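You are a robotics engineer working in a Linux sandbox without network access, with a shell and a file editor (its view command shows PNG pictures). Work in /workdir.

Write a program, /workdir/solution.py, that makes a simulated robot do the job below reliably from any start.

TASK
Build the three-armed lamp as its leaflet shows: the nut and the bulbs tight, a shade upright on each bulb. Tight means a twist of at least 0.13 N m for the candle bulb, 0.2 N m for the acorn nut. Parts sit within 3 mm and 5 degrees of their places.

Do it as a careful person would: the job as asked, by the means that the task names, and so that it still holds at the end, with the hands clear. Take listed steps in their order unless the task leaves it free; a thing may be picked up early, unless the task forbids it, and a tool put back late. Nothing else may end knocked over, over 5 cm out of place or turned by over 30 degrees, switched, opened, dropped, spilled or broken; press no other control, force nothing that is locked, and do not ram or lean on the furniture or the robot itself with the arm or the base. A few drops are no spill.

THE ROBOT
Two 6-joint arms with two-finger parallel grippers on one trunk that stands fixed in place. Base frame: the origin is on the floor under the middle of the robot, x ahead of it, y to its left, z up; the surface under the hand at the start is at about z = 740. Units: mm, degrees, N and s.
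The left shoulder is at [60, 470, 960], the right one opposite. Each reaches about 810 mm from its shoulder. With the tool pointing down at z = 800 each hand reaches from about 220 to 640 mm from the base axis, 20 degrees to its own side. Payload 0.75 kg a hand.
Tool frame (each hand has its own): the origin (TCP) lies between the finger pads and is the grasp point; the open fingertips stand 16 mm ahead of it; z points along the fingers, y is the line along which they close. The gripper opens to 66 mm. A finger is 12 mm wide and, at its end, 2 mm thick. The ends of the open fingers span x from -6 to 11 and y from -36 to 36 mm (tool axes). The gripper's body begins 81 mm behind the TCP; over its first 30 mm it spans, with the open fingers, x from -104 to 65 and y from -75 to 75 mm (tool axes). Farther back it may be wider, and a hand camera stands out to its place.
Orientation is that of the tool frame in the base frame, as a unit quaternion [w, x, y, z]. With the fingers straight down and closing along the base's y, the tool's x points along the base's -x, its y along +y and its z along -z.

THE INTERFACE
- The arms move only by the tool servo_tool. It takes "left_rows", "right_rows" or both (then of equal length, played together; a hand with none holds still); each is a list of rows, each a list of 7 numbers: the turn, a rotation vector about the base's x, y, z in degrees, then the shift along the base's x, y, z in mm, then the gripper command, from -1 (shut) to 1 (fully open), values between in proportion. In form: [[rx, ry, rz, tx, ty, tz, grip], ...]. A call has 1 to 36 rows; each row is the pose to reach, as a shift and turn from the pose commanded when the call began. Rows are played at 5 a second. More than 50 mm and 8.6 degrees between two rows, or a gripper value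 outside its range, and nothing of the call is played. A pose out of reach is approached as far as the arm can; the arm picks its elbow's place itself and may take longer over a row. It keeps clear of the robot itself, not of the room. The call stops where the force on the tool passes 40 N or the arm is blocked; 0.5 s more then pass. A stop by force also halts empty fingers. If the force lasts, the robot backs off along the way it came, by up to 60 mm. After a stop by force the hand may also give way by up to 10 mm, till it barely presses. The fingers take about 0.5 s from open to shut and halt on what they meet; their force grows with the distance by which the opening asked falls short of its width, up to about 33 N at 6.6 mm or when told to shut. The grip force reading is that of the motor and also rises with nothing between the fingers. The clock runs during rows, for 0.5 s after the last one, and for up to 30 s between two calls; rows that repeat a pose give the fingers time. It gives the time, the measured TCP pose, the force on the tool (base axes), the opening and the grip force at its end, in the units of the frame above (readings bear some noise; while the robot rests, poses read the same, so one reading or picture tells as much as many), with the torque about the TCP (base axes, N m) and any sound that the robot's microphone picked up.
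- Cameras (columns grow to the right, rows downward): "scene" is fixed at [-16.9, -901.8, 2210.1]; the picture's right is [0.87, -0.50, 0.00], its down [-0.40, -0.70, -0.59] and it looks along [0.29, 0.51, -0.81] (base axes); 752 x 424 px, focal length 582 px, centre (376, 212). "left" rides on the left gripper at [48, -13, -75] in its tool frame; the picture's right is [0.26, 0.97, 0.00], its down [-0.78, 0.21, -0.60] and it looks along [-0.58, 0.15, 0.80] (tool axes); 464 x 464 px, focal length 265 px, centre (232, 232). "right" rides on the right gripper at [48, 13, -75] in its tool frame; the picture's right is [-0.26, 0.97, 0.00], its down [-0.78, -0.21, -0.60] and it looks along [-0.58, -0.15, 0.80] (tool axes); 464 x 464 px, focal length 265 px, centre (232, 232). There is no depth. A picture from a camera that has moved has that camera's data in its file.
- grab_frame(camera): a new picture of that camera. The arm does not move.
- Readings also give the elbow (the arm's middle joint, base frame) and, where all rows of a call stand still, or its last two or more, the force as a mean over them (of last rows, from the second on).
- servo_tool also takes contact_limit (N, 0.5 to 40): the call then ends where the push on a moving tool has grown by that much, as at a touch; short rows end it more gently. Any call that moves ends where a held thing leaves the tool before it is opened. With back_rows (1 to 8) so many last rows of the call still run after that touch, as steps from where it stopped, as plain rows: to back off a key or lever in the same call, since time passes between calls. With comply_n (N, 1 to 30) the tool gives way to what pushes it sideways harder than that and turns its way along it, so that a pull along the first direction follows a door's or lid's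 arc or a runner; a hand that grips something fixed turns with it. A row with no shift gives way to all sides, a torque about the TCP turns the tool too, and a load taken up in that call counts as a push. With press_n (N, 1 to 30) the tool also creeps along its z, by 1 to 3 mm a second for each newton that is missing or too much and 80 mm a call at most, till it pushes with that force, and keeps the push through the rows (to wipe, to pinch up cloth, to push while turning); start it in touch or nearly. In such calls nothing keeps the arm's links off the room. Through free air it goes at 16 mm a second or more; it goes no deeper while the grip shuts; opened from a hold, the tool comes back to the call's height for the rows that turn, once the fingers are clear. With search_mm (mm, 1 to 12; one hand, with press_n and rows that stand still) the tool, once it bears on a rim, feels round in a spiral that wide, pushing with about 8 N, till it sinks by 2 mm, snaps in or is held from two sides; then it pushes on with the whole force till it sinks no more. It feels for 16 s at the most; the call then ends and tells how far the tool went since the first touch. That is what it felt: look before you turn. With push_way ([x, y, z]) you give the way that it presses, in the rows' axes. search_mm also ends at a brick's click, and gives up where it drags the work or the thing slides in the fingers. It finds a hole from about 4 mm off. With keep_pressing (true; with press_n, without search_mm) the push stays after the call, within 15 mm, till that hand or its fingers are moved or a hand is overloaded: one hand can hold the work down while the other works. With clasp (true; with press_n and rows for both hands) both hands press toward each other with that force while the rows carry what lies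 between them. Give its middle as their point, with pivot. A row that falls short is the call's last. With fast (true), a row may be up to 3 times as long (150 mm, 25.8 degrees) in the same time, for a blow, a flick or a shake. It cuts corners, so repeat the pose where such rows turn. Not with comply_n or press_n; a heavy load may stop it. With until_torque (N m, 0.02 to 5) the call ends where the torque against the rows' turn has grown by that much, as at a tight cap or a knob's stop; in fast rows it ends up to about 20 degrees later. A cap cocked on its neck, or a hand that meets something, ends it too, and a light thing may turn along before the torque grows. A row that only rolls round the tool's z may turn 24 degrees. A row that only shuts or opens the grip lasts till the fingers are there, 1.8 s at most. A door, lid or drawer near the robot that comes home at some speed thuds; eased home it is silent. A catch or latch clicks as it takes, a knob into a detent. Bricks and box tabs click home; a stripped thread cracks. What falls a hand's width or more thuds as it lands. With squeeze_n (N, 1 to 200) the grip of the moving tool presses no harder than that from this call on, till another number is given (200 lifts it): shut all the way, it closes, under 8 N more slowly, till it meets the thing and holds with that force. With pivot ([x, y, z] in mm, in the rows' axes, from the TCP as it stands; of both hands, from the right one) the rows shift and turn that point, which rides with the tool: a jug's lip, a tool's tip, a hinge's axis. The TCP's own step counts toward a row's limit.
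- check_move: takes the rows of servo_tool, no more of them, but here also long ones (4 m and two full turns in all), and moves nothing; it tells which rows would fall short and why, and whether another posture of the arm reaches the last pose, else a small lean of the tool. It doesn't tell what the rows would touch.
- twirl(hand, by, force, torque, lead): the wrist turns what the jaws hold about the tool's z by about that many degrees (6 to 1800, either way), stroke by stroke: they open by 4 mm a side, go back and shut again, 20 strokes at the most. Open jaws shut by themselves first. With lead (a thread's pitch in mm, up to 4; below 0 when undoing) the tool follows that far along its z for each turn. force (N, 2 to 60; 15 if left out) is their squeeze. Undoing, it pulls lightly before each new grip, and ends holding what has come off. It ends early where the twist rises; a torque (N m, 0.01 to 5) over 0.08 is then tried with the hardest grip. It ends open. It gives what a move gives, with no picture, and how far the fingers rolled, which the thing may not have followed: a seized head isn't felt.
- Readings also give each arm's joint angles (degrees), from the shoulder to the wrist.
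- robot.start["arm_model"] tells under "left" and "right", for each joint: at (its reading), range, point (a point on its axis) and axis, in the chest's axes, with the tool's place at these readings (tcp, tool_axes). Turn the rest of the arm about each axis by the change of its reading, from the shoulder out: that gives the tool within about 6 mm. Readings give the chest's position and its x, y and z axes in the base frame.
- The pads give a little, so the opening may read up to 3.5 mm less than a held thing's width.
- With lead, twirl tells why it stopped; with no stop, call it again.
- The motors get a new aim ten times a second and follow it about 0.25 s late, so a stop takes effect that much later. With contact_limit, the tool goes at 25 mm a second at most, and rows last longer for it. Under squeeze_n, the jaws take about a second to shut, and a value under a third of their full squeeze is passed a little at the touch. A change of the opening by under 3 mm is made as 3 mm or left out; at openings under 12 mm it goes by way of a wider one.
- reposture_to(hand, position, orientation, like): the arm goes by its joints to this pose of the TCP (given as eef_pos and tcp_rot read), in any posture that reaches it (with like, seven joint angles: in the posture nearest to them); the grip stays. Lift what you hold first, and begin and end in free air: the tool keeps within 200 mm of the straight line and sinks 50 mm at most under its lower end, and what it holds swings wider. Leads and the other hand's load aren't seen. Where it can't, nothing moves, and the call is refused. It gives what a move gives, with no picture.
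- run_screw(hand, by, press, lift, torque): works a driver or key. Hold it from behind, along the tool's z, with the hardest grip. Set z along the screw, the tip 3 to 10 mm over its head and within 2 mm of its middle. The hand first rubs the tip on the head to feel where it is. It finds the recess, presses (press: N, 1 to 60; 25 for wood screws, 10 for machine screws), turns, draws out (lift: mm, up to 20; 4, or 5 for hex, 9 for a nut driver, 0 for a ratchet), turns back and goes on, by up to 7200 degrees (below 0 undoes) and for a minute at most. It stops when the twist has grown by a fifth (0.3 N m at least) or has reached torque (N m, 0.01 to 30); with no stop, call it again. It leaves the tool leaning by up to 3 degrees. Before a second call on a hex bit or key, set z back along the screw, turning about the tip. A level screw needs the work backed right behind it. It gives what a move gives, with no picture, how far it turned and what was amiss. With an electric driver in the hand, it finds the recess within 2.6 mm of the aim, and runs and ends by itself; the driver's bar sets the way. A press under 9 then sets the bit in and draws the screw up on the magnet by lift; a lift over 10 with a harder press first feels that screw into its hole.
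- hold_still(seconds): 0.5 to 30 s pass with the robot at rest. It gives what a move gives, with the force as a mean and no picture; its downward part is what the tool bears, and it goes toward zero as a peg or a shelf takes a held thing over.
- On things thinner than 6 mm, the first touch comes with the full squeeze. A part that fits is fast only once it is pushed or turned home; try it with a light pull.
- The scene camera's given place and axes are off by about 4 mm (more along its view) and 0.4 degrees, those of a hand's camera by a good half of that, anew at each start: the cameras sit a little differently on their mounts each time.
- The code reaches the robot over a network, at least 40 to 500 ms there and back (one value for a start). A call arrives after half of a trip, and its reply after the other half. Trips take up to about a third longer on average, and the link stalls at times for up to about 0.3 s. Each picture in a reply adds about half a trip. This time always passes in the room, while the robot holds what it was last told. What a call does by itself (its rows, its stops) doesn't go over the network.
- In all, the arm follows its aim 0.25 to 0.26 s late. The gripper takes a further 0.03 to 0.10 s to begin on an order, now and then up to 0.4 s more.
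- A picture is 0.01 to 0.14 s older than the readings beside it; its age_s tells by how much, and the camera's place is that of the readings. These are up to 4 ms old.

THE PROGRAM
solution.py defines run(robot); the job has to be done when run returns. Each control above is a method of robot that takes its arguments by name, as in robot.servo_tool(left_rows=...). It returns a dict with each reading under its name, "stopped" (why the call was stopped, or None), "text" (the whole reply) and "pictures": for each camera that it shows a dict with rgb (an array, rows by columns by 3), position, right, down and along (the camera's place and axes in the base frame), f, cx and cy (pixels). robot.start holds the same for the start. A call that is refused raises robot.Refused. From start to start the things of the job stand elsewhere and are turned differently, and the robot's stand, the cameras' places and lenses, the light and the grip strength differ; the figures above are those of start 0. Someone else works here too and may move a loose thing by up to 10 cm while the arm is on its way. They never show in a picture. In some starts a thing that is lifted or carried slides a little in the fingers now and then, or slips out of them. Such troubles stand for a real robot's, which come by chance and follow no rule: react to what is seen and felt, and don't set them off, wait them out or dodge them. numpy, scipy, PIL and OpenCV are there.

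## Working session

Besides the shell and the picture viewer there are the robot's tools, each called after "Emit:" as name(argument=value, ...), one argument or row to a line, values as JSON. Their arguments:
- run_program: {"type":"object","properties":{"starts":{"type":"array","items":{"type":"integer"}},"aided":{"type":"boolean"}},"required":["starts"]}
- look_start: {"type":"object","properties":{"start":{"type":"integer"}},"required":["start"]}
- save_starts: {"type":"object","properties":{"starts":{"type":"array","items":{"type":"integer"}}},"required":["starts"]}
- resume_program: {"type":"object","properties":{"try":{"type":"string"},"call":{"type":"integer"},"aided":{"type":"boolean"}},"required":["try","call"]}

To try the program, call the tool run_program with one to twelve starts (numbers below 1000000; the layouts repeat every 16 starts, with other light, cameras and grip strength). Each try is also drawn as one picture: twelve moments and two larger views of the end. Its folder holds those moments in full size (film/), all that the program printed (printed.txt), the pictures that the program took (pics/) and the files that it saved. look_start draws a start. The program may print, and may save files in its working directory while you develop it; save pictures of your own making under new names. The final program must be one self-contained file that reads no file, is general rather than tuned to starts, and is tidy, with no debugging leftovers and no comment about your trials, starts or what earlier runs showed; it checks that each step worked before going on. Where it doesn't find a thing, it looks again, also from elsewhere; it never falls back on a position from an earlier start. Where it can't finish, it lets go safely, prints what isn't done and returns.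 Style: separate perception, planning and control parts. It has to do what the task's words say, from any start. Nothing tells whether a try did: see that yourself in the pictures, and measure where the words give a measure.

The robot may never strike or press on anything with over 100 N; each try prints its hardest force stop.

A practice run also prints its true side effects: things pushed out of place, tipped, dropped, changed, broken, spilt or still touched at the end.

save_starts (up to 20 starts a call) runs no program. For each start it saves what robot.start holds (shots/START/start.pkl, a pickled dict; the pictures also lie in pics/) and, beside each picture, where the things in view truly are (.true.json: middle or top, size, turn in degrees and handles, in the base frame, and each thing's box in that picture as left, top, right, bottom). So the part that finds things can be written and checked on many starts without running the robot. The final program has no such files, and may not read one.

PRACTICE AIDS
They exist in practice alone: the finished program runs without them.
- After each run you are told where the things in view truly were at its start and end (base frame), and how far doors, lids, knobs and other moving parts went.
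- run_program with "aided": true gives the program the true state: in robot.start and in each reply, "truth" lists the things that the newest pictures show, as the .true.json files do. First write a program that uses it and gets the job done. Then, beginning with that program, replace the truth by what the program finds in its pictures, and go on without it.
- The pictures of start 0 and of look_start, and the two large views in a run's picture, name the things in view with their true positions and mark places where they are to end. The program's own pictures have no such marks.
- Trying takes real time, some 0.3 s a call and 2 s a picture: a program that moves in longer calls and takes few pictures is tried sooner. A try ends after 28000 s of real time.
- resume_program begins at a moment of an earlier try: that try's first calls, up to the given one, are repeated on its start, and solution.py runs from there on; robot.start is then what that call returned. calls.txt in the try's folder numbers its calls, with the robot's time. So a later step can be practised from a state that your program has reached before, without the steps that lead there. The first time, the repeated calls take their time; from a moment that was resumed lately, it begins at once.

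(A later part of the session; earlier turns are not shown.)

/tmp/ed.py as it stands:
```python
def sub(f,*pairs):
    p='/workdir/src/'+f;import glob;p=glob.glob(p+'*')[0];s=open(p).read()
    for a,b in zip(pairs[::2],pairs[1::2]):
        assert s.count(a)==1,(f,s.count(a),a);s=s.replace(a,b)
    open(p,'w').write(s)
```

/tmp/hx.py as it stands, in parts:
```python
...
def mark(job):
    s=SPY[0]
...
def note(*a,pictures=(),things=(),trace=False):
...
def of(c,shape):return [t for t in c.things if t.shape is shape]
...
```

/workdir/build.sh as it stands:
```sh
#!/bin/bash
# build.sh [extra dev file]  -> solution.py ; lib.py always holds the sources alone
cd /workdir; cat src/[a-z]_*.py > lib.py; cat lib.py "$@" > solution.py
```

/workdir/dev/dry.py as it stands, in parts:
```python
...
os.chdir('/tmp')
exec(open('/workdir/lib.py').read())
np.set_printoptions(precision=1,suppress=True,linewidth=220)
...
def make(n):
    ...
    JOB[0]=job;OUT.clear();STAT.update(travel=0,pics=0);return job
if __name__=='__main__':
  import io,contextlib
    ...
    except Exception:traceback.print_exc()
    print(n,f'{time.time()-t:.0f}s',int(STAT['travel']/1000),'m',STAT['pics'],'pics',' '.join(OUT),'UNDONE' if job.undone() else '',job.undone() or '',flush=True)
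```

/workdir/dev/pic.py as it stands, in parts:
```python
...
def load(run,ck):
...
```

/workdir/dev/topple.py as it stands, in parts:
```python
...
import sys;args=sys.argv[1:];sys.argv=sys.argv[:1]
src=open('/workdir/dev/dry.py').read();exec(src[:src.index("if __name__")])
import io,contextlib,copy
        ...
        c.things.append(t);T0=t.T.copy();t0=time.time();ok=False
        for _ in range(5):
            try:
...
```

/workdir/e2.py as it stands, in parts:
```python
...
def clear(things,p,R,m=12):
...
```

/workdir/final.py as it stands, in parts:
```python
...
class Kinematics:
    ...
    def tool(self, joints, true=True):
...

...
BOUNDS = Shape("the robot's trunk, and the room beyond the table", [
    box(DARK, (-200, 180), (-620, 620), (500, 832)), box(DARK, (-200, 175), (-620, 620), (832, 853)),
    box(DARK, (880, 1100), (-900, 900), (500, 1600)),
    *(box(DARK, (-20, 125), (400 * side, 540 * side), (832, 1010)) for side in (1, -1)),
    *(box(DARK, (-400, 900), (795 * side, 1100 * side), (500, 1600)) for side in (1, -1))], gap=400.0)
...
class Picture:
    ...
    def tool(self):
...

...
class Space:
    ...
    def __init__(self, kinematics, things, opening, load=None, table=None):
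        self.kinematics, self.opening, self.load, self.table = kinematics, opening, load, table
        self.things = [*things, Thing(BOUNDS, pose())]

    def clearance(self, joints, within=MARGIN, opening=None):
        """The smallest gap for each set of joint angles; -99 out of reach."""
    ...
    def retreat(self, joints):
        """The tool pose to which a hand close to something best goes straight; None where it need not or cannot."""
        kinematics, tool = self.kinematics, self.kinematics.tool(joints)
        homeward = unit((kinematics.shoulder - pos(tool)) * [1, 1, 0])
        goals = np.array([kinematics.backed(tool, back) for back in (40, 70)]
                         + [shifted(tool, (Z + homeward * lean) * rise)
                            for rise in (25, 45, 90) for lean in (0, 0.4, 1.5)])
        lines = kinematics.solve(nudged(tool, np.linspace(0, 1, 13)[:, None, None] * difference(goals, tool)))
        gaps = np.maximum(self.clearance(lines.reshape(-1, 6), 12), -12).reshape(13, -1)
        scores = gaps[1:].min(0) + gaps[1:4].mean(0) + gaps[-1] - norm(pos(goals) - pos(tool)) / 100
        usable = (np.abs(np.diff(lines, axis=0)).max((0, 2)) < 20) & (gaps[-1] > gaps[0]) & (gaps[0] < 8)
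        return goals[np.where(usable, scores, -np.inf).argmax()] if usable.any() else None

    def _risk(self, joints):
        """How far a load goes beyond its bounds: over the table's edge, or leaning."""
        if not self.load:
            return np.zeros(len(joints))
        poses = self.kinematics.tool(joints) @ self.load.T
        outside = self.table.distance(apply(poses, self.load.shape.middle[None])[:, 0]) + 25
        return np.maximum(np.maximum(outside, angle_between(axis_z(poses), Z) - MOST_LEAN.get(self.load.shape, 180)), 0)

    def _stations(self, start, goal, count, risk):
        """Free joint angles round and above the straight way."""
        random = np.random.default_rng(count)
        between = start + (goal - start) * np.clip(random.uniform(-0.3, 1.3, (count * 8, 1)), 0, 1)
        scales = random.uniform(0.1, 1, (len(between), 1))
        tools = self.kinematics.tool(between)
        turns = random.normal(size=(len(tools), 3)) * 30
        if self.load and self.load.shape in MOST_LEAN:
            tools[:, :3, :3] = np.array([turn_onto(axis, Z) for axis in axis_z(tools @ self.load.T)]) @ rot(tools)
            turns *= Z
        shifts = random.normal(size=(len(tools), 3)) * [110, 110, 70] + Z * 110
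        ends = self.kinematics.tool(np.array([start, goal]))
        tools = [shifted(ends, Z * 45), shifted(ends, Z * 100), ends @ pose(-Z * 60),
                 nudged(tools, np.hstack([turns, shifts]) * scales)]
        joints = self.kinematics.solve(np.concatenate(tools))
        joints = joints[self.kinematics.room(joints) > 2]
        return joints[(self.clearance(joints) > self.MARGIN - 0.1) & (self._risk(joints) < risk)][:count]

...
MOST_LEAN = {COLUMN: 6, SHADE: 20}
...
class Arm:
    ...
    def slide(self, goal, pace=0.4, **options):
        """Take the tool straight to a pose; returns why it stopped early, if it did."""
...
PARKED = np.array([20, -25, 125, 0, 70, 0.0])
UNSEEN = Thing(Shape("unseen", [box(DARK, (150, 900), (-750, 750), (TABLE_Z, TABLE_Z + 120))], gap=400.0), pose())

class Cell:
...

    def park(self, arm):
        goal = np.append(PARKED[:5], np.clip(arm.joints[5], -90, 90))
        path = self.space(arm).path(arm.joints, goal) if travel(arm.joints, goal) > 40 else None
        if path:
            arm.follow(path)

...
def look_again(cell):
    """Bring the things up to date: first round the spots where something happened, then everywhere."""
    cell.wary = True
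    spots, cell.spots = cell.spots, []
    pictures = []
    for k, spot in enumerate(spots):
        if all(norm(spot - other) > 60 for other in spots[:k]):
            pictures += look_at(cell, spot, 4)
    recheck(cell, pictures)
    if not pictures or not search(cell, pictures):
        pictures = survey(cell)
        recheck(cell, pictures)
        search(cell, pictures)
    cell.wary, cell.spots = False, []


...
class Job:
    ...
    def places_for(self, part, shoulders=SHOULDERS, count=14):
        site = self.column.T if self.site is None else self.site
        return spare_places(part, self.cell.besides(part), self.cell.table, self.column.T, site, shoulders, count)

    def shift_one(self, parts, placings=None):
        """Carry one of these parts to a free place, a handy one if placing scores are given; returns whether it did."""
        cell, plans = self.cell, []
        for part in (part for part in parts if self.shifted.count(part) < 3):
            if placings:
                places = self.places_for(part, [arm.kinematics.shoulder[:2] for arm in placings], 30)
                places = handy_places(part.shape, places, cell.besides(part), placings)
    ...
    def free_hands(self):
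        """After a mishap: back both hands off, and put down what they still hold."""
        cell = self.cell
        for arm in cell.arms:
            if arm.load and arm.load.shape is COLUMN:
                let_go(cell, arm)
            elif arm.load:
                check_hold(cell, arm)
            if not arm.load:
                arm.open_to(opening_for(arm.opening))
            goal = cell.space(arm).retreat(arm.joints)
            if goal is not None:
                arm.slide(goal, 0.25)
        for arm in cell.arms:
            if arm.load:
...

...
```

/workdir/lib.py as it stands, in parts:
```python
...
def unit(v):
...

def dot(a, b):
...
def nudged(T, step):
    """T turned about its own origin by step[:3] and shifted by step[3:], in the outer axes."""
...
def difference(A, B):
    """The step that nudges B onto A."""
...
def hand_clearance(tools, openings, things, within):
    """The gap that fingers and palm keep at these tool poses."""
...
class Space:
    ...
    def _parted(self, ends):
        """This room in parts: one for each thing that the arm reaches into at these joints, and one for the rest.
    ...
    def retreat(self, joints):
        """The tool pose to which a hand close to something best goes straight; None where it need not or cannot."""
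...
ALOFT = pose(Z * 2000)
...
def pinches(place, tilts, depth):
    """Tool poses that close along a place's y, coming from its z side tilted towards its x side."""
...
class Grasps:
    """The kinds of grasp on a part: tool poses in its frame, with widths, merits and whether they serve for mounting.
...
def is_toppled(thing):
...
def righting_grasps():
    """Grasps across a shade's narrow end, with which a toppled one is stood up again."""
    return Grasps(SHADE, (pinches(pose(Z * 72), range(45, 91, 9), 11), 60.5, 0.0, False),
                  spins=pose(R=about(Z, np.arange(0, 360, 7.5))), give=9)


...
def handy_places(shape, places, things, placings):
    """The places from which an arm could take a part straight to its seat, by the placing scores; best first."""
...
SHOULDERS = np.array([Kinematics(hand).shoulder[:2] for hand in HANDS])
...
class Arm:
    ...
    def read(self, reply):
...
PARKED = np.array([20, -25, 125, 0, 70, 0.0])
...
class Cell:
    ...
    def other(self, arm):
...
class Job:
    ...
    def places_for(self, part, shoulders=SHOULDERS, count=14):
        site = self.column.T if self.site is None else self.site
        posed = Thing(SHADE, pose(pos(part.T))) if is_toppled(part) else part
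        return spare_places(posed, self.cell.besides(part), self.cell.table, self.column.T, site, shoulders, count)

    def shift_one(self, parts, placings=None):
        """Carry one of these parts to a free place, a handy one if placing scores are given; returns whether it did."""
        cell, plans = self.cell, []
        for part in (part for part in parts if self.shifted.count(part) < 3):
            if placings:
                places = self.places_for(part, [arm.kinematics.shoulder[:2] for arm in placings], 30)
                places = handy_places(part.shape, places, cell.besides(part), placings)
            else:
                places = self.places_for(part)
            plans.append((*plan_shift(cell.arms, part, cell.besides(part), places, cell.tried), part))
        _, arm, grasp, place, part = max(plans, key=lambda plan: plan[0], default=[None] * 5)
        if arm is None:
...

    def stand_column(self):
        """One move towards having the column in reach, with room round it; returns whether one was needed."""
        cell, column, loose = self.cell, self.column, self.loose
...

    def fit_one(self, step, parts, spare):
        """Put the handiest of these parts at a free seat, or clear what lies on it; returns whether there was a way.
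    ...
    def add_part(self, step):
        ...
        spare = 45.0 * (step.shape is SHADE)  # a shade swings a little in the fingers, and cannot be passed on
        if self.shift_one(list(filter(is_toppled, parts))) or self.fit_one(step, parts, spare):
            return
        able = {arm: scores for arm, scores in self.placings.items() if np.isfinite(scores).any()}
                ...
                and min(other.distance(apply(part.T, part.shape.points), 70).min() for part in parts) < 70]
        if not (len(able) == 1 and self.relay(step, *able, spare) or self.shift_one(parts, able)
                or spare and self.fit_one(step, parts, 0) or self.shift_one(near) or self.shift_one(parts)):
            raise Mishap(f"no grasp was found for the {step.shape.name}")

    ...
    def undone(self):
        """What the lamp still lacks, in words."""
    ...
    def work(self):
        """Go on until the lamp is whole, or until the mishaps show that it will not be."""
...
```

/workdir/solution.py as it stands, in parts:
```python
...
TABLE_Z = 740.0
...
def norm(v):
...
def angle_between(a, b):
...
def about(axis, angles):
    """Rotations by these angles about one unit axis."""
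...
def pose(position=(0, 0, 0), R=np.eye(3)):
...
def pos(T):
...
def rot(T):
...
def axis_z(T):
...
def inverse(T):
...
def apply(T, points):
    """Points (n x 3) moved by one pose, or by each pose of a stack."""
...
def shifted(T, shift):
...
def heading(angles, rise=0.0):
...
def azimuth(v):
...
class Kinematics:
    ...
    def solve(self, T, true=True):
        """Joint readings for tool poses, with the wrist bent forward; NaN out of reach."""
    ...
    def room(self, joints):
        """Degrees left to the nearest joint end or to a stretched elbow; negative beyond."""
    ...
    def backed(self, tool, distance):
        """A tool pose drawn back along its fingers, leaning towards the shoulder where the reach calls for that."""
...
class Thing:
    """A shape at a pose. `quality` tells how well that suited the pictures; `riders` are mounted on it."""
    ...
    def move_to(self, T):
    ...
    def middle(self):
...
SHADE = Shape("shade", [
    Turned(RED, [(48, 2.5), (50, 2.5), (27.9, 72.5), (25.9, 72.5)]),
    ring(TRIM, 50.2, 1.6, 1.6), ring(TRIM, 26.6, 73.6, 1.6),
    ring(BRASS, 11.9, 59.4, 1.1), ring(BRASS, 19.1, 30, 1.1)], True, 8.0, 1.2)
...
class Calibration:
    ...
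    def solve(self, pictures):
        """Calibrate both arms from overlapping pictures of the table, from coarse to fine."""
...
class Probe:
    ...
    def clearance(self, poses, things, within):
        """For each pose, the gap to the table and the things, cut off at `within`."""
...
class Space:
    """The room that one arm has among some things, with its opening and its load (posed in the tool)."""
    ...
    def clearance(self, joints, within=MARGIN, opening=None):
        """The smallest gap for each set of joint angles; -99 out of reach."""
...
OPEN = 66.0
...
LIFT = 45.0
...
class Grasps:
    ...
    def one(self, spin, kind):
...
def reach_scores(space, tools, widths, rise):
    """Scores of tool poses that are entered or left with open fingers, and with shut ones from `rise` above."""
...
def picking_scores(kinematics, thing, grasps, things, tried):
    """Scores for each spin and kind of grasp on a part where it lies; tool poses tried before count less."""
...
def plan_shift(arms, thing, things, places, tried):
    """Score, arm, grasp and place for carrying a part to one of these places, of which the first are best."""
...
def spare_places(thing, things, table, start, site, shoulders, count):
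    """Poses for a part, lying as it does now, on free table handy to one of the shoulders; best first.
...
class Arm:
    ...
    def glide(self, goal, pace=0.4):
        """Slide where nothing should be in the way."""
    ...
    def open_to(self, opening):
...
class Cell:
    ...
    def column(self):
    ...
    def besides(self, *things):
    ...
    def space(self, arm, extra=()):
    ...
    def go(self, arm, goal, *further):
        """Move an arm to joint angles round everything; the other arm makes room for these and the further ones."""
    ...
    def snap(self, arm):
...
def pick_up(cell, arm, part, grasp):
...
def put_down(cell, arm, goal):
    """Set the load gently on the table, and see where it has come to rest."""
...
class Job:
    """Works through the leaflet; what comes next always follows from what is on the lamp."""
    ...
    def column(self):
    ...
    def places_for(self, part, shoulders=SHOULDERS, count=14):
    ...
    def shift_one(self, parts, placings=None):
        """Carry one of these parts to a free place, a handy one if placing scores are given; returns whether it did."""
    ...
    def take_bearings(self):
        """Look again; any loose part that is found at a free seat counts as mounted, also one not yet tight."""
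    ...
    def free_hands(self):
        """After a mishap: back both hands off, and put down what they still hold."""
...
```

```bash
cd /workdir; cat > dev/x_right.py <<'E'


# ---------------- experiment: lay shades on their side, then stand them up
def shades(c):note('shades',[(t.middle.round().tolist(),round(float(angle_between(axis_z(t.T),Z))),round(float(azimuth(axis_z(t.T))))) for t in of(c,SHADE)])
def _work(job):
    c=job.cell;job.take_bearings();job.upset=False;shades(c);mark(job)
    for k,shade in enumerate(sorted(of(c,SHADE),key=lambda t:t.middle[0])[:2]):
      try:
        arm=min(c.arms,key=lambda a:norm(a.kinematics.shoulder-shade.middle));sh=[arm.kinematics.shoulder[:2]]
        if k==0:
            lying=Thing(SHADE,pose(shade.middle,about(Y,108.1))@pose(-SHADE.middle));lying.T[2,3]+=TABLE_Z-apply(lying.T,SHADE.points)[:,2].min()
            places=spare_places(lying,c.besides(shade),c.table,c.column.T,c.column.T,sh,14)
            places=(places[:,None]@pose(R=about(Z,np.arange(0,360,7.5)))).reshape(-1,4,4)
            g=righting_grasps();sc=picking_scores(arm.kinematics,shade,g,c.besides(shade),[]);note('pick score',sc.max(0))
            grasp=g.one(*np.unravel_index(sc.argmax(),sc.shape))
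            level=np.abs((places@grasp.T)[:,2,1])<0.1;places=places[level]
            tot=reach_scores(Space(arm.kinematics,c.besides(shade),OPEN),places@grasp.T,60,LIFT);place=places[tot.argmax()];note('place',tot.max(),pos(place))
            pick_up(c,arm,shade,grasp);note('held',arm.opening)
            c.go(arm,arm.kinematics.solve(shifted(place,Z*90)@inverse(arm.load.T)))
            note('lean',pictures=[c.snap(arm)],things=[arm.carried]);arm.robot.grab_frame(camera='scene')
            put_down(c,arm,place)
        else:
            places=job.places_for(shade,sh)
            _,a,grasp,place=plan_shift([arm],shade,c.besides(shade),places,[])
            pick_up(c,arm,shade,grasp)
            goals=[pose(pos(place)+Z*130,about(heading(az),100)@about(Z,s)@rot(place)) for az in range(0,360,30) for s in range(0,360,30)]
            q=arm.kinematics.solve(np.array(goals)@inverse(arm.load.T));ok=c.space(arm).clearance(q)+np.nan_to_num(np.minimum(arm.kinematics.room(q),15),nan=-99)
            c.go(arm,q[ok.argmax()]);note('drop at',pos(place))
            arm.open_to(OPEN);arm.load=None;arm.glide(arm.kinematics.backed(arm.tool,40));arm.robot.hold_still(seconds=2)
            shade.move_to(place);c.things.append(shade);c.spots=[shade.middle];c.wary=True
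      except Mishap as m:note('MISHAP',m,trace=True)
      job.free_hands();job.take_bearings();shades(c);mark(job)
    for _ in range(3):
      try:
        if not job.shift_one(list(filter(is_toppled,c.things))):break
      except Mishap as m:note('MISHAP',m,trace=True);job.free_hands();job.take_bearings()
      shades(c);mark(job)
Job.work=_work
E
cat dev/h.py dev/x_right.py > /tmp/hx.py; ./build.sh /tmp/hx.py; python -m py_compile solution.py
```

```text
(no output)
```

Emit:
run_program(
  starts=[12,3],
)

```text
start 12: the program ran to its end; ended at 278 s after 102 calls; force stops 0; side effects: none; picture: runs/038_start12/film.png
truly, at the start (base frame, mm): lamp column middle [463.0, -27.0, 807.0], turned -94.0 degrees; lamp arm middle [374.0, 273.0, 805.0], turned 95.0 degrees; candle sleeve middle [476.0, -301.0, 764.0], turned 6.0 degrees; small red shade middle [569.0, -181.0, 778.0], turned 6.0 degrees; lamp arm middle [440.0, 279.0, 805.0], turned 95.0 degrees; candle sleeve middle [311.0, 70.0, 764.0], turned 144.0 degrees; small red shade middle [619.0, -357.0, 778.0], turned -5.0 degrees; lamp arm middle [561.0, 322.0, 784.0], turned 51.0 degrees; candle sleeve middle [217.0, -171.0, 764.0], turned 158.0 degrees; small red shade middle [413.0, -408.0, 778.0], turned 91.0 degrees; column cover middle [387.0, -220.0, 748.0], turned 122.0 degrees; candle bulb middle [367.0, 506.0, 757.0], turned 10.0 degrees; candle bulb middle [400.0, 418.0, 757.0], turned 101.0 degrees; candle bulb middle [596.0, 67.0, 757.0], turned 30.0 degrees; acorn nut middle [364.0, 87.0, 753.0], turned 75.0 degrees; arm rack middle [440.0, 273.0, 767.0], turned 95.0 degrees
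truly, at the end (base frame, mm): lamp column middle [463.0, -27.0, 807.0], turned -94.0 degrees; lamp arm middle [374.0, 273.0, 805.0], turned 95.0 degrees; candle sleeve middle [476.0, -301.0, 764.0], turned 6.0 degrees; small red shade middle [420.0, -527.0, 778.0], turned 54.0 degrees; lamp arm middle [440.0, 279.0, 805.0], turned 95.0 degrees; candle sleeve middle [311.0, 70.0, 764.0], turned 144.0 degrees; small red shade middle [619.0, -357.0, 778.0], turned -5.0 degrees; lamp arm middle [561.0, 322.0, 784.0], turned 51.0 degrees; candle sleeve middle [217.0, -171.0, 764.0], turned 158.0 degrees; small red shade middle [382.0, -382.0, 778.0], turned -166.0 degrees; column cover middle [387.0, -220.0, 748.0], turned 122.0 degrees; candle bulb middle [367.0, 506.0, 757.0], turned 10.0 degrees; candle bulb middle [400.0, 418.0, 757.0], turned 101.0 degrees; candle bulb middle [596.0, 67.0, 757.0], turned 30.0 degrees; acorn nut middle [364.0, 87.0, 753.0], turned 75.0 degrees; bulb rack middle [285.0, 290.0, 751.0], turned -90.0 degrees
Not done: 3 x arm, 1 x cover, 1 x nut, 3 x sleeve, 3 x bulb, 3 x shade

start 3: the program ran to its end; ended at 276 s after 102 calls; force stops 0; side effects: none; picture: runs/038_start3/film.png
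truly, at the start (base frame, mm): lamp column middle [591.0, 63.0, 807.0], turned 172.0 degrees; lamp arm middle [436.0, 28.0, 783.0], turned 79.0 degrees; candle sleeve middle [300.0, -165.0, 764.0], turned -40.0 degrees; small red shade middle [662.0, -156.0, 778.0], turned -25.0 degrees; lamp arm middle [413.0, 127.0, 757.0], turned 8.0 degrees; candle sleeve middle [361.0, -221.0, 753.0], turned 100.0 degrees; small red shade middle [633.0, -342.0, 778.0], turned 180.0 degrees; lamp arm middle [652.0, 392.0, 773.0], turned -94.0 degrees; candle sleeve middle [312.0, -278.0, 764.0], turned -43.0 degrees; small red shade middle [484.0, -372.0, 778.0], turned 18.0 degrees; column cover middle [506.0, -104.0, 748.0], turned 51.0 degrees; candle bulb middle [303.0, 177.0, 757.0], turned 122.0 degrees; candle bulb middle [303.0, 262.0, 757.0], turned 149.0 degrees; candle bulb middle [484.0, 473.0, 757.0], turned 2.0 degrees; acorn nut middle [529.0, 199.0, 753.0], turned 162.0 degrees; sleeve board middle [411.0, -202.0, 753.0], turned -81.0 degrees
truly, at the end (base frame, mm): lamp column middle [591.0, 63.0, 807.0], turned 172.0 degrees; lamp arm middle [436.0, 28.0, 783.0], turned 79.0 degrees; candle sleeve middle [300.0, -165.0, 764.0], turned -40.0 degrees; small red shade middle [662.0, -156.0, 778.0], turned -25.0 degrees; lamp arm middle [413.0, 127.0, 757.0], turned 8.0 degrees; candle sleeve middle [361.0, -221.0, 753.0], turned 100.0 degrees; small red shade middle [530.0, -429.0, 778.0], turned 121.0 degrees; lamp arm middle [652.0, 392.0, 773.0], turned -94.0 degrees; candle sleeve middle [312.0, -278.0, 764.0], turned -43.0 degrees; small red shade middle [549.0, -272.0, 778.0], turned 106.0 degrees; column cover middle [506.0, -104.0, 748.0], turned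 51.0 degrees; candle bulb middle [303.0, 177.0, 757.0], turned 122.0 degrees; candle bulb middle [303.0, 262.0, 757.0], turned 149.0 degrees; candle bulb middle [484.0, 473.0, 757.0], turned 2.0 degrees; acorn nut middle [529.0, 199.0, 753.0], turned 162.0 degrees; bulb rack middle [385.0, 340.0, 751.0], turned -90.0 degrees
Not done: 3 x arm, 1 x cover, 1 x nut, 3 x sleeve, 3 x bulb, 3 x shade
```

```bash
cd /workdir; cp final.py solution.py; for d in runs/038_*; do echo == $d; grep -vE "stock|recheck|look at|calibration" $d/log.txt | cut -c1-200; done
```

```text
== runs/038_start12
 [ 0.4 -0.2  0.3 -1.  -0.1  0.5 -0.1  0.1 -0.  -2.   1.2  0.4]]
  34 shades [([412.0, -409.0, 778.0], 0, 176), ([567.0, -182.0, 778.0], 0, 86), ([618.0, -357.0, 778.0], 0, -97)]
  34 ---- mark clock 67.2 cpu 27 mem 546
  34 pick score [ 3.01  2.57  2.05  -inf  -inf  -inf  3.01  2.57  2.05  1.45  0.77 -1.4 ]
  34 place -0.05 [ 500.   -364.27  788.99]
  36 refit shade [-0.1   0.28 -0.   -0.05 -0.14 -0.37] [0.61] [410] q 0.58
  39    around 0.38 [-0.08 -0.33  0.07  0.5  -0.16  0.12]
  40    shut [-0.17 -0.48  0.13  0.3  -0.27 -0.17] width 60.5 62.0
  41 held 62.0
  44 lean
  52 refit shade [-0.79 -0.54  1.65 -3.61 -0.61 -0.04] [0.54] [422] q 0.49
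  61 shades [([567.0, -182.0, 778.0], 0, 86), ([618.0, -358.0, 778.0], 0, -122), ([498.0, -401.0, 779.0], 107, -88)]
  61 ---- mark clock 156.8 cpu 32 mem 546
  63 refit shade [-0.03 -1.18  0.    0.89 -0.04  0.62] [0.6] [418] q 0.56
  67    around 0.75 [-0.03 -0.03 -0.15 -0.52 -0.91 -0.79]
  68    shut [-0.07  0.18  0.26 -1.7   1.58 -1.5 ] width 6.5 3.1
  71 drop at [ 400.01 -520.07  739.96]
  84 shades [([618.0, -358.0, 778.0], 0, -122), ([498.0, -400.0, 779.0], 107, -88), ([419.0, -527.0, 778.0], 0, -146)]
  84 ---- mark clock 229.2 cpu 39 mem 546
  84 fetch shade [ 497.5  -400.34  779.2 ] right scores [4.73] width 60.5 lean 36.55 shift to [ 379.99 -379.99  739.89]
  86 refit shade [-2.34 -0.41  1.07 -0.17 -0.4  -0.94] [0.75] [188] q 0.74
  89    around 0.6 [-0.01 -0.02 -0.21 -0.27 -0.3  -0.72]
  90    shut [ 0.07 -0.18 -0.07 -0.46 -0.1  -1.02] width 60.5 62.9
  99 refit shade [-1.34  0.31 -0.    1.22 -0.29 -2.69] [0.72] [193] q 0.72
  99 shades [([618.0, -358.0, 778.0], 0, -122), ([419.0, -527.0, 778.0], 0, -146), ([381.0, -379.0, 777.0], 2, 78)]
  99 ---- mark clock 269.8 cpu 41 mem 546
 102 END clock 277.8 cpu 41
== runs/038_start3
 [ 0.1 -0.1  0.2 -2.6  2.8  5.   0.  -0.2  0.1  1.3  0.2 -1.5]]
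  34 shades [([656.0, -165.0, 778.0], 0, -164), ([625.0, -351.0, 779.0], 0, 92), ([475.0, -379.0, 778.0], 0, -121)]
  34 ---- mark clock 69.6 cpu 25 mem 548
  34 pick score [ 3.01  2.58  2.06  -inf  -inf  -inf  3.01  2.58  2.06  1.46  0.74 -2.12]
  34 place -0.05 [ 400.   -344.27  788.99]
  36 refit shade [-1.1   0.3  -0.   -0.02 -0.45  0.22] [0.7] [399] q 0.65
  39    around 0.9 [-0.34  0.17  0.02  0.07  1.26 -0.03]
  40    shut [-0.08 -0.05  0.1   0.36  0.32  0.42] width 60.5 62.5
  41 held 62.5
  44 lean
  52 refit shade [-0.9  -0.88  2.63 -8.01 -0.18 -1.74] [0.63] [405] q 0.57
  61 shades [([656.0, -165.0, 778.0], 0, -164), ([627.0, -352.0, 777.0], 0, -128), ([394.0, -379.0, 779.0], 107, -86)]
  61 ---- mark clock 156.2 cpu 30 mem 548
  63 refit shade [ 0.55 -0.91 -0.   -0.83  1.51  0.97] [0.67] [382] q 0.64
  69    around 1.05 [ 0.16 -0.11 -0.05 -0.1   0.69 -1.26]
  70    shut [-0.09  0.35  0.18 -1.48 -0.62 -3.38] width 6.5 3.8
  73 drop at [ 540.06 -419.92  740.05]
  85 shades [([655.0, -165.0, 779.0], 1, -131), ([395.0, -379.0, 779.0], 107, -86), ([521.0, -437.0, 778.0], 0, -132)]
  85 ---- mark clock 225.7 cpu 36 mem 548
  85 fetch shade [ 395.15 -379.37  779.4 ] right scores [4.86] width 60.5 lean 44.69 shift to [ 540.02 -280.    739.89]
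  87 refit shade [-1.32 -0.31  0.73 -1.28 -0.03 -0.34] [0.75] [221] q 0.74
  89    around 0.63 [-0.17 -0.1  -0.24  0.2  -0.55  0.76]
  90    shut [-0.05 -0.02 -0.14 -0.22 -0.26  0.6 ] width 60.5 62.9
  99 refit shade [ 1.    0.64 -0.   -1.11  3.48 -0.98] [0.8] [223] q 0.8
  99 shades [([655.0, -165.0, 779.0], 1, -131), ([521.0, -437.0, 778.0], 0, -132), ([539.0, -276.0, 778.0], 1, -56)]
  99 ---- mark clock 267.9 cpu 39 mem 548
 102 END clock 275.6 cpu 39
```

```bash
cd /workdir; export OMP_NUM_THREADS=1; python - <<'E'
exec(open('lib.py').read())
part=[Thing(SHADE,ALOFT)]
for tilt in range(45,127,9):
    row=[]
    for h in (72,73,74,75,76,77,78):
        T=ALOFT@pinches(pose(Z*h),[tilt],11)
        ws=np.arange(50,70,0.25)
        w=[ws[np.argmax(hand_clearance(np.repeat(T[k][None],len(ws),0),ws,part,3)>0)] for k in (0,1)]
        row.append(f'{h}:{w[0]:.1f}/{w[1]:.1f}')
    print(tilt,*row)
E
```

```text
45 72:60.8/61.2 73:59.8/60.8 74:59.2/59.8 75:58.8/59.2 76:58.2/58.8 77:57.2/58.2 78:56.8/57.2
54 72:60.5/61.2 73:59.5/60.8 74:59.0/59.8 75:58.5/59.2 76:58.0/58.8 77:57.0/58.2 78:56.5/57.2
63 72:60.0/61.0 73:59.5/60.0 74:59.0/59.5 75:58.5/59.0 76:57.5/58.5 77:57.0/57.5 78:56.5/57.0
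72 72:60.0/60.5 73:59.5/60.0 74:58.5/59.5 75:58.0/58.5 76:57.5/58.0 77:57.0/57.5 78:56.2/57.0
81 72:60.2/60.8 73:59.8/60.2 74:59.2/59.8 75:58.8/58.8 76:57.8/58.2 77:57.2/57.8 78:56.8/57.2
90 72:60.5/61.5 73:60.0/61.0 74:59.5/60.0 75:58.8/59.5 76:58.0/59.0 77:57.5/58.5 78:57.0/57.5
99 72:61.0/61.8 73:60.0/61.2 74:59.5/60.8 75:59.0/60.0 76:58.5/59.2 77:57.5/58.8 78:57.0/58.0
108 72:62.5/63.2 73:62.0/62.8 74:61.5/62.2 75:60.5/61.2 76:60.0/60.5 77:59.5/60.0 78:58.8/59.0
117 72:64.8/66.2 73:64.2/65.2 74:63.2/64.8 75:62.8/64.2 76:62.2/63.5 77:61.8/62.5 78:60.8/62.0
126 72:50.0/50.0 73:50.0/50.0 74:50.0/50.0 75:50.0/50.0 76:50.0/50.0 77:65.5/50.0 78:64.5/50.0
```

```bash
cd /workdir; cat > /tmp/p2.py <<'E'
exec(open('/tmp/ed.py').read())
sub('i_',
'''    """Grasps across a shade's narrow end, with which a toppled one is stood up again."""
    return Grasps(SHADE, (pinches(pose(Z * 72), range(45, 91, 9), 11), 60.5, 0.0, False),
                  spins=pose(R=about(Z, np.arange(0, 360, 7.5))), give=9)
''','''    """Grasps across a shade's narrow end, with which a toppled one is turned round or stood up."""
    return Grasps(SHADE, *((pinches(pose(Z * height), tilts, 11), 62.0, 0.0, False)
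                           for height, tilts in ((73, range(45, 91, 9)), (76, (99, 108)))),
                  spins=pose(R=about(Z, np.arange(0, 360, 7.5))), give=9)
''')
sub('t_',
'''        posed = Thing(SHADE, pose(pos(part.T))) if is_toppled(part) else part
        return spare_places(posed, self.cell.besides(part), self.cell.table, self.column.T, site, shoulders, count)

    def shift_one(self, parts, placings=None):
        """Carry one of these parts to a free place, a handy one if placing scores are given; returns whether it did."""
        cell, plans = self.cell, []
        for part in (part for part in parts if self.shifted.count(part) < 3):
            if placings:
                places = self.places_for(part, [arm.kinematics.shoulder[:2] for arm in placings], 30)
                places = handy_places(part.shape, places, cell.besides(part), placings)
            else:
                places = self.places_for(part)
            plans.append((*plan_shift(cell.arms, part, cell.besides(part), places, cell.tried), part))
''','''        return spare_places(part, self.cell.besides(part), self.cell.table, self.column.T, site, shoulders, count)

    def shift_one(self, parts, places_for=None):
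        """Carry one of these parts to a free place, or to one that `places_for` gives it; returns whether it did."""
        cell, places_for = self.cell, places_for or self.places_for
        plans = [(*plan_shift(cell.arms, part, cell.besides(part), places_for(part), cell.tried), part)
                 for part in parts if self.shifted.count(part) < 3 + 2 * is_toppled(part)]
''',
'''    def stand_column(self):
''','''    def bring_to_hand(self, parts, placings):
        """Carry one of these parts to where an arm can take it straight to its seat; returns whether it did."""
        def handy(part):
            places = self.places_for(part, [arm.kinematics.shoulder[:2] for arm in placings], 30)
            return handy_places(part.shape, places, self.cell.besides(part), placings)

        return bool(placings) and self.shift_one(parts, handy)

    def stand_up(self, shades):
        """Stand one of these toppled shades up, or else turn its narrow end to an arm; returns whether it did."""
        def upright(shade):
            return self.places_for(Thing(SHADE, pose(pos(shade.T))))

        def facing(shade):
            places = self.places_for(shade)
            homeward = SHOULDERS[(pos(places)[:, 1] < 0).astype(int)] - pos(places)[:, :2]
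            return places[dot(axis_z(places)[:, :2], unit(homeward)) > 0.75]

        return self.shift_one(shades, upright) or self.shift_one(shades, facing)

    def stand_column(self):
''',
'''        if self.shift_one(list(filter(is_toppled, parts))) or self.fit_one(step, parts, spare):
''','''        if self.stand_up(list(filter(is_toppled, parts))) or self.fit_one(step, parts, spare):
''',
'''or self.shift_one(parts, able)
''','''or self.bring_to_hand(parts, able)
''')
E
python /tmp/p2.py; ./build.sh dev/h.py; cp final.py solution.py; grep -n "^HANDS" lib.py; export OMP_NUM_THREADS=1; python -c "
exec(open('lib.py').read())
g=righting_grasps();print(len(g.poses),angle_between(axis_z(g.poses),-Z).round())
"; sed -i 's/k%5==4/False/g' dev/topple.py; (timeout 550 python dev/topple.py 0 10 3 > /tmp/a 2>&1 &  timeout 550 python dev/topple.py 7 13 4 > /tmp/b 2>&1; wait; cat /tmp/a /tmp/b) | cut -c1-200
```

```text
24:HANDS = ("left", "right")
16 [ 45.  54.  63.  72.  81.  90.  45.  54.  63.  72.  81.  90.  99. 108.
  99. 108.]
0 0 OK  side [486. -27.] d 141 az -67 3s shRv shR [room -1.1 in line_up]
0 1 OK  side [ 462. -107.] d 162 az -23 3s shRv shR
0 2 OK  side [ 605. -184.] d 320 az 63 5s shRv shRv shR
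0 3 OK  side [501. -64.] d 168 az 10 12s shR [no way was found for the right arm]v shRv shR
0 4 OK  side [493. -24.] d 147 az -1 5s shL(-13) [no way was found for the left arm]v shLv shL
10 0 BAD side [498. 126.] d 143 az -16 3s [no grasp was found for the shade]
10 1 OK  side [ 533. -129.] d 358 az 102 9s shRv shRv shL
10 2 BAD side [476. -14.] d 230 az 90 3s [no grasp was found for the shade]
10 3 OK  side [462.   3.] d 209 az 90 16s shR(-6) [gap -2.0 in pick_up]v shRv shRv shL
10 4 BAD side [493.  70.] d 172 az 122 3s [no grasp was found for the shade]
3 0 OK  side [ 491. -378.] d 419 az 34 5s shRv shL shR
3 1 OK  side [ 511. -122.] d 207 az 1 2s shR(-6)v shR
3 2 OK  side [ 532. -419.] d 472 az -122 3s shRv shR
3 3 OK  side [ 611. -443.] d 527 az -100 9s shR [no way was found for the right arm]v shRv shR
3 4 BAD side [472. -31.] d 123 az 142 3s [no grasp was found for the shade]
7 0 OK  side [ 684. -399.] d 578 az 168 5s shRv shL shR
7 1 OK  side [ 481. -248.] d 349 az -161 3s shRv shR
7 2 BAD side [ 622. -333.] d 489 az 1 11s shRv shR [no way was found for the right arm]v shRv shRv shL
7 3 OK  side [ 561. -295.] d 426 az -176 3s shRv shR
7 4 OK  side [ 562. -280.] d 413 az 140 3s shRv shR
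13 0 BAD side [462. -91.] d 111 az 28 3s [no grasp was found for the shade]
13 1 OK  side [ 471. -247.] d 240 az -5 2s shRv shR
13 2 BAD side [461. -78.] d 103 az 147 6s shR [no grasp was found for the shade]
13 3 OK  side [ 541. -368.] d 378 az 89 2s shRv shR
13 4 OK  side [489.  56.] d 147 az 11 4s shL(-3)v shL
4 0 BAD side [ 343. -119.] d 151 az -164 3s [no grasp was found for the shade]
4 1 OK  side [ 503. -230.] d 318 az 133 3s shRv shR
4 2 OK  side [ 459. -124.] d 208 az -180 3s shRv shR
4 3 OK  side [494. -86.] d 210 az 69 4s shRv shRv shR
4 4 BAD side [ 459. -213.] d 280 az -42 15s shR [no way was found for the right arm]v shRv shR [no way was found for the right arm]v shRv shRv
```

```bash
cd /workdir; grep -n "MOST_LEAN" src/*; cat > /tmp/p3.py <<'E'
exec(open('/tmp/ed.py').read())
sub('h_',
'''        self.things = [*things, Thing(BOUNDS, pose())]
''','''        self.things = [*things, Thing(BOUNDS, pose())]
        self.most_lean = MOST_LEAN.get(load.shape, 180) if load and opening < 30 else 180  # a narrow pinch swings
''',
'''angle_between(axis_z(poses), Z) - MOST_LEAN.get(self.load.shape, 180)), 0)''','''angle_between(axis_z(poses), Z) - self.most_lean), 0)''',
'''        if self.load and self.load.shape in MOST_LEAN:
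''','''        if self.most_lean < 180:
''')
E
python /tmp/p3.py; ./build.sh dev/h.py; cp final.py solution.py; export OMP_NUM_THREADS=1; sed -i 's/for _ in range(5):/for _ in range(7):/' dev/topple.py; (timeout 550 python dev/topple.py 0 10 3 > /tmp/a 2>&1 &  timeout 550 python dev/topple.py 7 13 4 > /tmp/b 2>&1; wait; cat /tmp/a /tmp/b) | cut -c1-200
```

```text
src/h_clearance.py:138:        return np.maximum(np.maximum(outside, angle_between(axis_z(poses), Z) - MOST_LEAN.get(self.load.shape, 180)), 0)
src/h_clearance.py:147:        if self.load and self.load.shape in MOST_LEAN:
src/h_clearance.py:197:MOST_LEAN = {COLUMN: 6, SHADE: 20}
src/i_grasps.py:276:    if arm.load.shape in MOST_LEAN:
0 0 OK  side [486. -27.] d 141 az -67 3s shRv shR [room -1.1 in line_up]
0 1 OK  side [ 462. -107.] d 162 az -23 3s shRv shR
0 2 OK  side [ 605. -184.] d 320 az 63 4s shRv shRv shR
0 3 OK  side [501. -64.] d 168 az 10 4s shRv shRv shR
0 4 OK  side [493. -24.] d 147 az -1 4s shL(-13)v shLv shL
10 0 BAD side [498. 126.] d 143 az -16 3s [no grasp was found for the shade]
10 1 OK  side [ 533. -129.] d 358 az 102 9s shRv shRv shL
10 2 BAD side [476. -14.] d 230 az 90 3s [no grasp was found for the shade]
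10 3 OK  side [462.   3.] d 209 az 90 13s shR(-6) [gap -2.0 in pick_up]v shRv shRv shL
10 4 BAD side [493.  70.] d 172 az 122 3s [no grasp was found for the shade]
3 0 OK  side [ 491. -378.] d 419 az 34 5s shRv shL shR
3 1 OK  side [ 511. -122.] d 207 az 1 2s shR(-6)v shR
3 2 OK  side [ 532. -419.] d 472 az -122 3s shRv shR
3 3 OK  side [ 611. -443.] d 527 az -100 3s shRv shR
3 4 BAD side [472. -31.] d 123 az 142 4s [no grasp was found for the shade]
7 0 OK  side [ 684. -399.] d 578 az 168 5s shRv shL shR
7 1 OK  side [ 481. -248.] d 349 az -161 3s shRv shR
7 2 OK  side [ 622. -333.] d 489 az 1 5s shRv shRv shL shR
7 3 OK  side [ 561. -295.] d 426 az -176 3s shRv shR
7 4 OK  side [ 562. -280.] d 413 az 140 3s shRv shR
13 0 BAD side [462. -91.] d 111 az 28 3s [no grasp was found for the shade]
13 1 OK  side [ 471. -247.] d 240 az -5 2s shRv shR
13 2 BAD side [461. -78.] d 103 az 147 6s shR [no grasp was found for the shade]
13 3 OK  side [ 541. -368.] d 378 az 89 2s shRv shR
13 4 OK  side [489.  56.] d 147 az 11 3s shL(-3)v shL
4 0 BAD side [ 343. -119.] d 151 az -164 3s [no grasp was found for the shade]
4 1 OK  side [ 503. -230.] d 318 az 133 3s shRv shR
4 2 OK  side [ 459. -124.] d 208 az -180 3s shRv shR
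4 3 OK  side [494. -86.] d 210 az 69 4s shRv shRv shR
4 4 OK  side [ 459. -213.] d 280 az -42 2s shRv shR
```

```bash
cd /workdir; cat > dev/wary.py <<'E'
"""from each grip and stand-off of a dry run: is a way to the parking place found while wary, and how clear is it"""
import sys;args=sys.argv[1:];sys.argv=sys.argv[:1]
src=open('/workdir/dev/dry.py').read().replace("/workdir/lib.py",__import__('os').environ.get('LIB','/workdir/lib.py'));exec(src[:src.index("if __name__")])
import io,contextlib
RES=[]
def probe(arm,retreat):
    c=JOB[0].cell;was=c.wary;c.wary=True;sp=c.space(arm);real=Space(arm.kinematics,c.things+c.other(arm).body,arm.opening,arm.load);q=arm.joints;c.wary=was
    g0=real.clearance(q[None])[0];worst=22
    if retreat:
        goal=sp.retreat(q)
        if goal is not None:
            line=arm.kinematics.solve(nudged(arm.tool,np.linspace(0,1,20)[:,None]*difference(goal,arm.tool)));worst=real.clearance(line).min();q=line[-1]
    path=sp.path(q,np.append(PARKED[:5],np.clip(q[5],-90,90)))
    if path:worst=min([worst]+[real.clearance(np.linspace(a,b,40)).min() for a,b in zip([q,*path],path)])
    RES.append((retreat,path is not None,g0,worst))
_w=withdraw
def withdraw(arm,o):
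    c=JOB[0].cell
    if not c.other(arm).load:
        load,arm.load=arm.load,None;op=arm.opening;arm.opening=float(o);probe(arm,True);arm.opening=op;arm.load=load
    _w(arm,o)
    if not c.other(arm).load:op=arm.opening;arm.opening=OPEN;probe(arm,False);probe(arm,True);arm.opening=op
for n in map(int,args):
    job=make(n);RES.clear();t=time.time()
    with contextlib.redirect_stdout(io.StringIO()):job.work()
    R=np.array(RES,float)
    print(n,f'{time.time()-t:.0f}s',len(R),'probes; no way',int((R[:,1]==0).sum()),'hits',R[(R[:,3]<np.minimum(R[:,2],0)-0.5)][:,[0,2,3]].round(1).tolist(),job.undone(),flush=True)
E
cat /tmp/src_bak11/[a-z]_*.py > /tmp/oldlib.py; export OMP_NUM_THREADS=1 OPENBLAS_NUM_THREADS=1; (LIB=/tmp/oldlib.py timeout 570 python dev/wary.py 10 7 13 15 4 0 > /tmp/a 2>&1 &  timeout 570 python dev/wary.py 10 7 13 15 4 0 > /tmp/b 2>&1; wait; echo OLD; cat /tmp/a; echo NEW; cat /tmp/b) | cut -c1-260
```

```text
OLD
10 106s 69 probes; no way 3 hits [[1.0, 7.5, -8.5], [0.0, 22.0, -12.8]] []
7 79s 81 probes; no way 3 hits [] []
13 76s 69 probes; no way 4 hits [] []
15 100s 75 probes; no way 4 hits [] []
4 97s 66 probes; no way 3 hits [] []
0 84s 69 probes; no way 3 hits [] []
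NEW
10 110s 69 probes; no way 4 hits [[1.0, 7.5, -2.7]] []
7 82s 81 probes; no way 3 hits [] []
13 77s 69 probes; no way 4 hits [] []
15 102s 75 probes; no way 4 hits [] []
4 99s 66 probes; no way 3 hits [] []
0 85s 69 probes; no way 3 hits [] []
```

```bash
cd /workdir; python - <<'E'
s=open('dev/wary.py').read()
s=s.replace("    RES.append(","    if path is None or worst<min(g0,0)-0.5:print('   ',OUT[-1],sys._getframe(2).f_code.co_name,arm.hand,'retreat',retreat,retreat and goal is not None,'path',path is not None,'g0',round(g0,1),'worst',round(worst,1),arm.joints,q,'gap',sp.clearance(q[None]),real.clearance(q[None]),'park gap',sp.clearance(np.append(PARKED[:5],np.clip(q[5],-90,90))[None]),file=sys.stderr)\n    RES.append(")
open('dev/wary.py','w').write(s)
E
export OMP_NUM_THREADS=1 OPENBLAS_NUM_THREADS=1; (timeout 570 python dev/wary.py 10 > /tmp/a 2>&1 &  timeout 570 python dev/wary.py 13 > /tmp/b 2>&1; wait; cat /tmp/a /tmp/b) | cut -c1-260
```

```text
    buL let_go left retreat True False path False g0 7.5 worst 22 [-23.8  32.9 101.8   9.7  45.3 -28.2] [-23.8  32.9 101.8   9.7  45.3 -28.2] gap [-59.8] [7.5] park gap [22.]
    nuL let_go left retreat True False path False g0 7.2 worst 22 [-11.   51.6  65.4  -2.9  62.9   5.9] [-11.   51.6  65.4  -2.9  62.9   5.9] gap [-59.9] [7.2] park gap [22.]
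    nuL let_go left retreat True True path True g0 7.5 worst -2.7 [ 64.2  49.9  74.8 -53.3 110.7 -43. ] [ 65.7  34.6  84.7 -54.  114.9 -47. ] gap [-2.7] [-2.7] park gap [22.]
    nuL let_go left retreat False False path False g0 22.0 worst 22 [ 68.5  55.1  61.  -53.3 118.8 -48.2] [ 68.5  55.1  61.  -53.3 118.8 -48.2] gap [-47.3] [22.] park gap [22.]
    buL let_go left retreat False False path False g0 22.0 worst 22 [  9.1  38.7 138.6  89.7 105.    2.8] [  9.1  38.7 138.6  89.7 105.    2.8] gap [-63.3] [22.] park gap [22.]
10 102s 69 probes; no way 4 hits [[1.0, 7.5, -2.7]] []
    slL let_go left retreat True False path False g0 7.5 worst 22 [  1.3  26.4 113.2   0.4  40.   12.7] [  1.3  26.4 113.2   0.4  40.   12.7] gap [-59.9] [7.5] park gap [22.]
    buR let_go right retreat True False path False g0 7.7 worst 22 [ -6.1  31.2 105.1   4.6  46.4   5.5] [ -6.1  31.2 105.1   4.6  46.4   5.5] gap [-59.4] [7.7] park gap [22.]
    nuR let_go right retreat True False path False g0 6.1 worst 22 [ -17.5   24.9  119.5    5.6   31.  -125.6] [ -17.5   24.9  119.5    5.6   31.  -125.6] gap [-59.7] [6.1] park gap [22.]
    buL~(-11) let_go left retreat True False path False g0 5.3 worst 22 [   6.    34.   107.3  -55.5   20.6 -138.6] [   6.    34.   107.3  -55.5   20.6 -138.6] gap [-63.8] [5.3] park gap [22.]
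13 72s 69 probes; no way 4 hits [] []
```

```bash
cd /workdir; cat > /tmp/p4.py <<'E'
exec(open('/tmp/ed.py').read())
sub('h_',
'''for rise in (25, 45, 90) for lean''','''for rise in (25, 45, 90, 135) for lean''',
'''np.linspace(0, 1, 13)[:, None, None] * difference(goals, tool)))
        parts = [np.maximum(room.clearance(lines.reshape(-1, 6), 12), -12).reshape(13, -1)
                 for room in self._parted(joints[None])]
        scores = sum(2 * gaps[1:].min(0) + gaps[1:4].mean(0) + gaps[-1] for gaps in parts)
        scores, gaps = scores - norm(pos(goals) - pos(tool)) / 100, np.min(parts, 0)
        usable = (np.abs(np.diff(lines, axis=0)).max((0, 2)) < 20) & (gaps[-1] > gaps[0]) & (gaps[0] < 8)
        return goals[np.where(usable, scores, -np.inf).argmax()] if usable.any() else None
''','''np.linspace(0, 1, 19)[:, None, None] * difference(goals, tool)))
        parts = [np.maximum(room.clearance(lines.reshape(-1, 6), 12), -12).reshape(len(lines), -1)
                 for room in self._parted(joints[None])]
        gains = sum(2 * gaps[1:].min(0) + gaps[1:5].mean(0) + gaps[-1] - 4 * gaps[0] for gaps in parts)
        usable = (np.abs(np.diff(lines, axis=0)).max((0, 2)) < 15) & (gains > 0) & (np.min(parts, 0)[0] < 8)
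        scores = np.where(usable, gains - norm(pos(goals) - pos(tool)) / 100, -np.inf)
        return goals[scores.argmax()] if usable.any() else None
''')
sub('p_',
'''(-750, 750), (TABLE_Z, TABLE_Z + 120))]''','''(-750, 750), (400, TABLE_Z + 120))]''',
'''    def park(self, arm):
''','''    def back_off(self, arm):
        """Take a hand that is close to something straight away from it."""
        goal = self.space(arm).retreat(arm.joints)
        if goal is not None:
            arm.slide(goal, 0.25)

    def park(self, arm):
''')
sub('q_',
'''    cell.wary = True
    spots,''','''    cell.wary = True
    for arm in cell.arms:
        cell.back_off(arm)
    spots,''')
sub('t_',
'''            goal = cell.space(arm).retreat(arm.joints)
            if goal is not None:
                arm.slide(goal, 0.25)
''','''            cell.back_off(arm)
''')
E
python /tmp/p4.py; ./build.sh dev/h.py; cp final.py solution.py
python - <<'E'
s=open('dev/wary.py').read()
s=s.replace("""    if retreat:
        goal=sp.retreat(q)
        if goal is not None:
            line=arm.kinematics.solve(nudged(arm.tool,np.linspace(0,1,20)[:,None]*difference(goal,arm.tool)));worst=real.clearance(line).min();q=line[-1]
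""","""    for s in (sp if retreat else real,sp):
        goal=s.retreat(q);t=arm.kinematics.tool(q)
        if goal is not None:
            line=arm.kinematics.solve(nudged(t,np.linspace(0,1,20)[:,None]*difference(goal,t)));worst=min(worst,real.clearance(line).min());q=line[-1]
    LOW.append(sp.clearance(q[None])[0]<-5)
""").replace("RES=[]","RES=[];LOW=[]").replace("RES.clear()","RES.clear();LOW.clear()").replace("'probes; no way'","'probes; still low',sum(LOW),'no way'").replace("probe(arm,True);arm.opening=op;arm.load=load","probe(arm,True);probe(arm,False);arm.opening=op;arm.load=load")
open('dev/wary.py','w').write(s)
E
export OMP_NUM_THREADS=1 OPENBLAS_NUM_THREADS=1; (timeout 570 python dev/wary.py 10 7 15 1 > /tmp/a 2>&1 &  timeout 570 python dev/wary.py 13 4 0 2 > /tmp/b 2>&1; wait; cat /tmp/a /tmp/b) | cut -c1-260
```

```text
10 94s 92 probes; still low 0 no way 0 hits [] []
7 82s 108 probes; still low 0 no way 0 hits [] []
15 99s 100 probes; still low 0 no way 0 hits [] []
1 70s 92 probes; still low 0 no way 0 hits [] []
13 70s 92 probes; still low 0 no way 0 hits [] []
4 95s 88 probes; still low 0 no way 0 hits [] []
0 92s 92 probes; still low 0 no way 0 hits [] []
2 85s 88 probes; still low 0 no way 0 hits [] []
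```

```bash
cd /workdir; export OMP_NUM_THREADS=1 OPENBLAS_NUM_THREADS=1; (timeout 570 python dev/wary.py 3 5 6 8 > /tmp/a 2>&1 &  timeout 570 python dev/wary.py 9 11 12 14 > /tmp/b 2>&1; wait; cat /tmp/a /tmp/b) | cut -c1-260
```

```text
3 66s 92 probes; still low 0 no way 0 hits [] []
5 60s 80 probes; still low 0 no way 0 hits [] []
6 73s 92 probes; still low 0 no way 0 hits [] []
8 65s 84 probes; still low 0 no way 0 hits [] []
9 84s 96 probes; still low 0 no way 0 hits [] []
11 80s 88 probes; still low 0 no way 0 hits [] []
12 63s 80 probes; still low 0 no way 0 hits [] []
14 81s 88 probes; still low 0 no way 0 hits [] []
```

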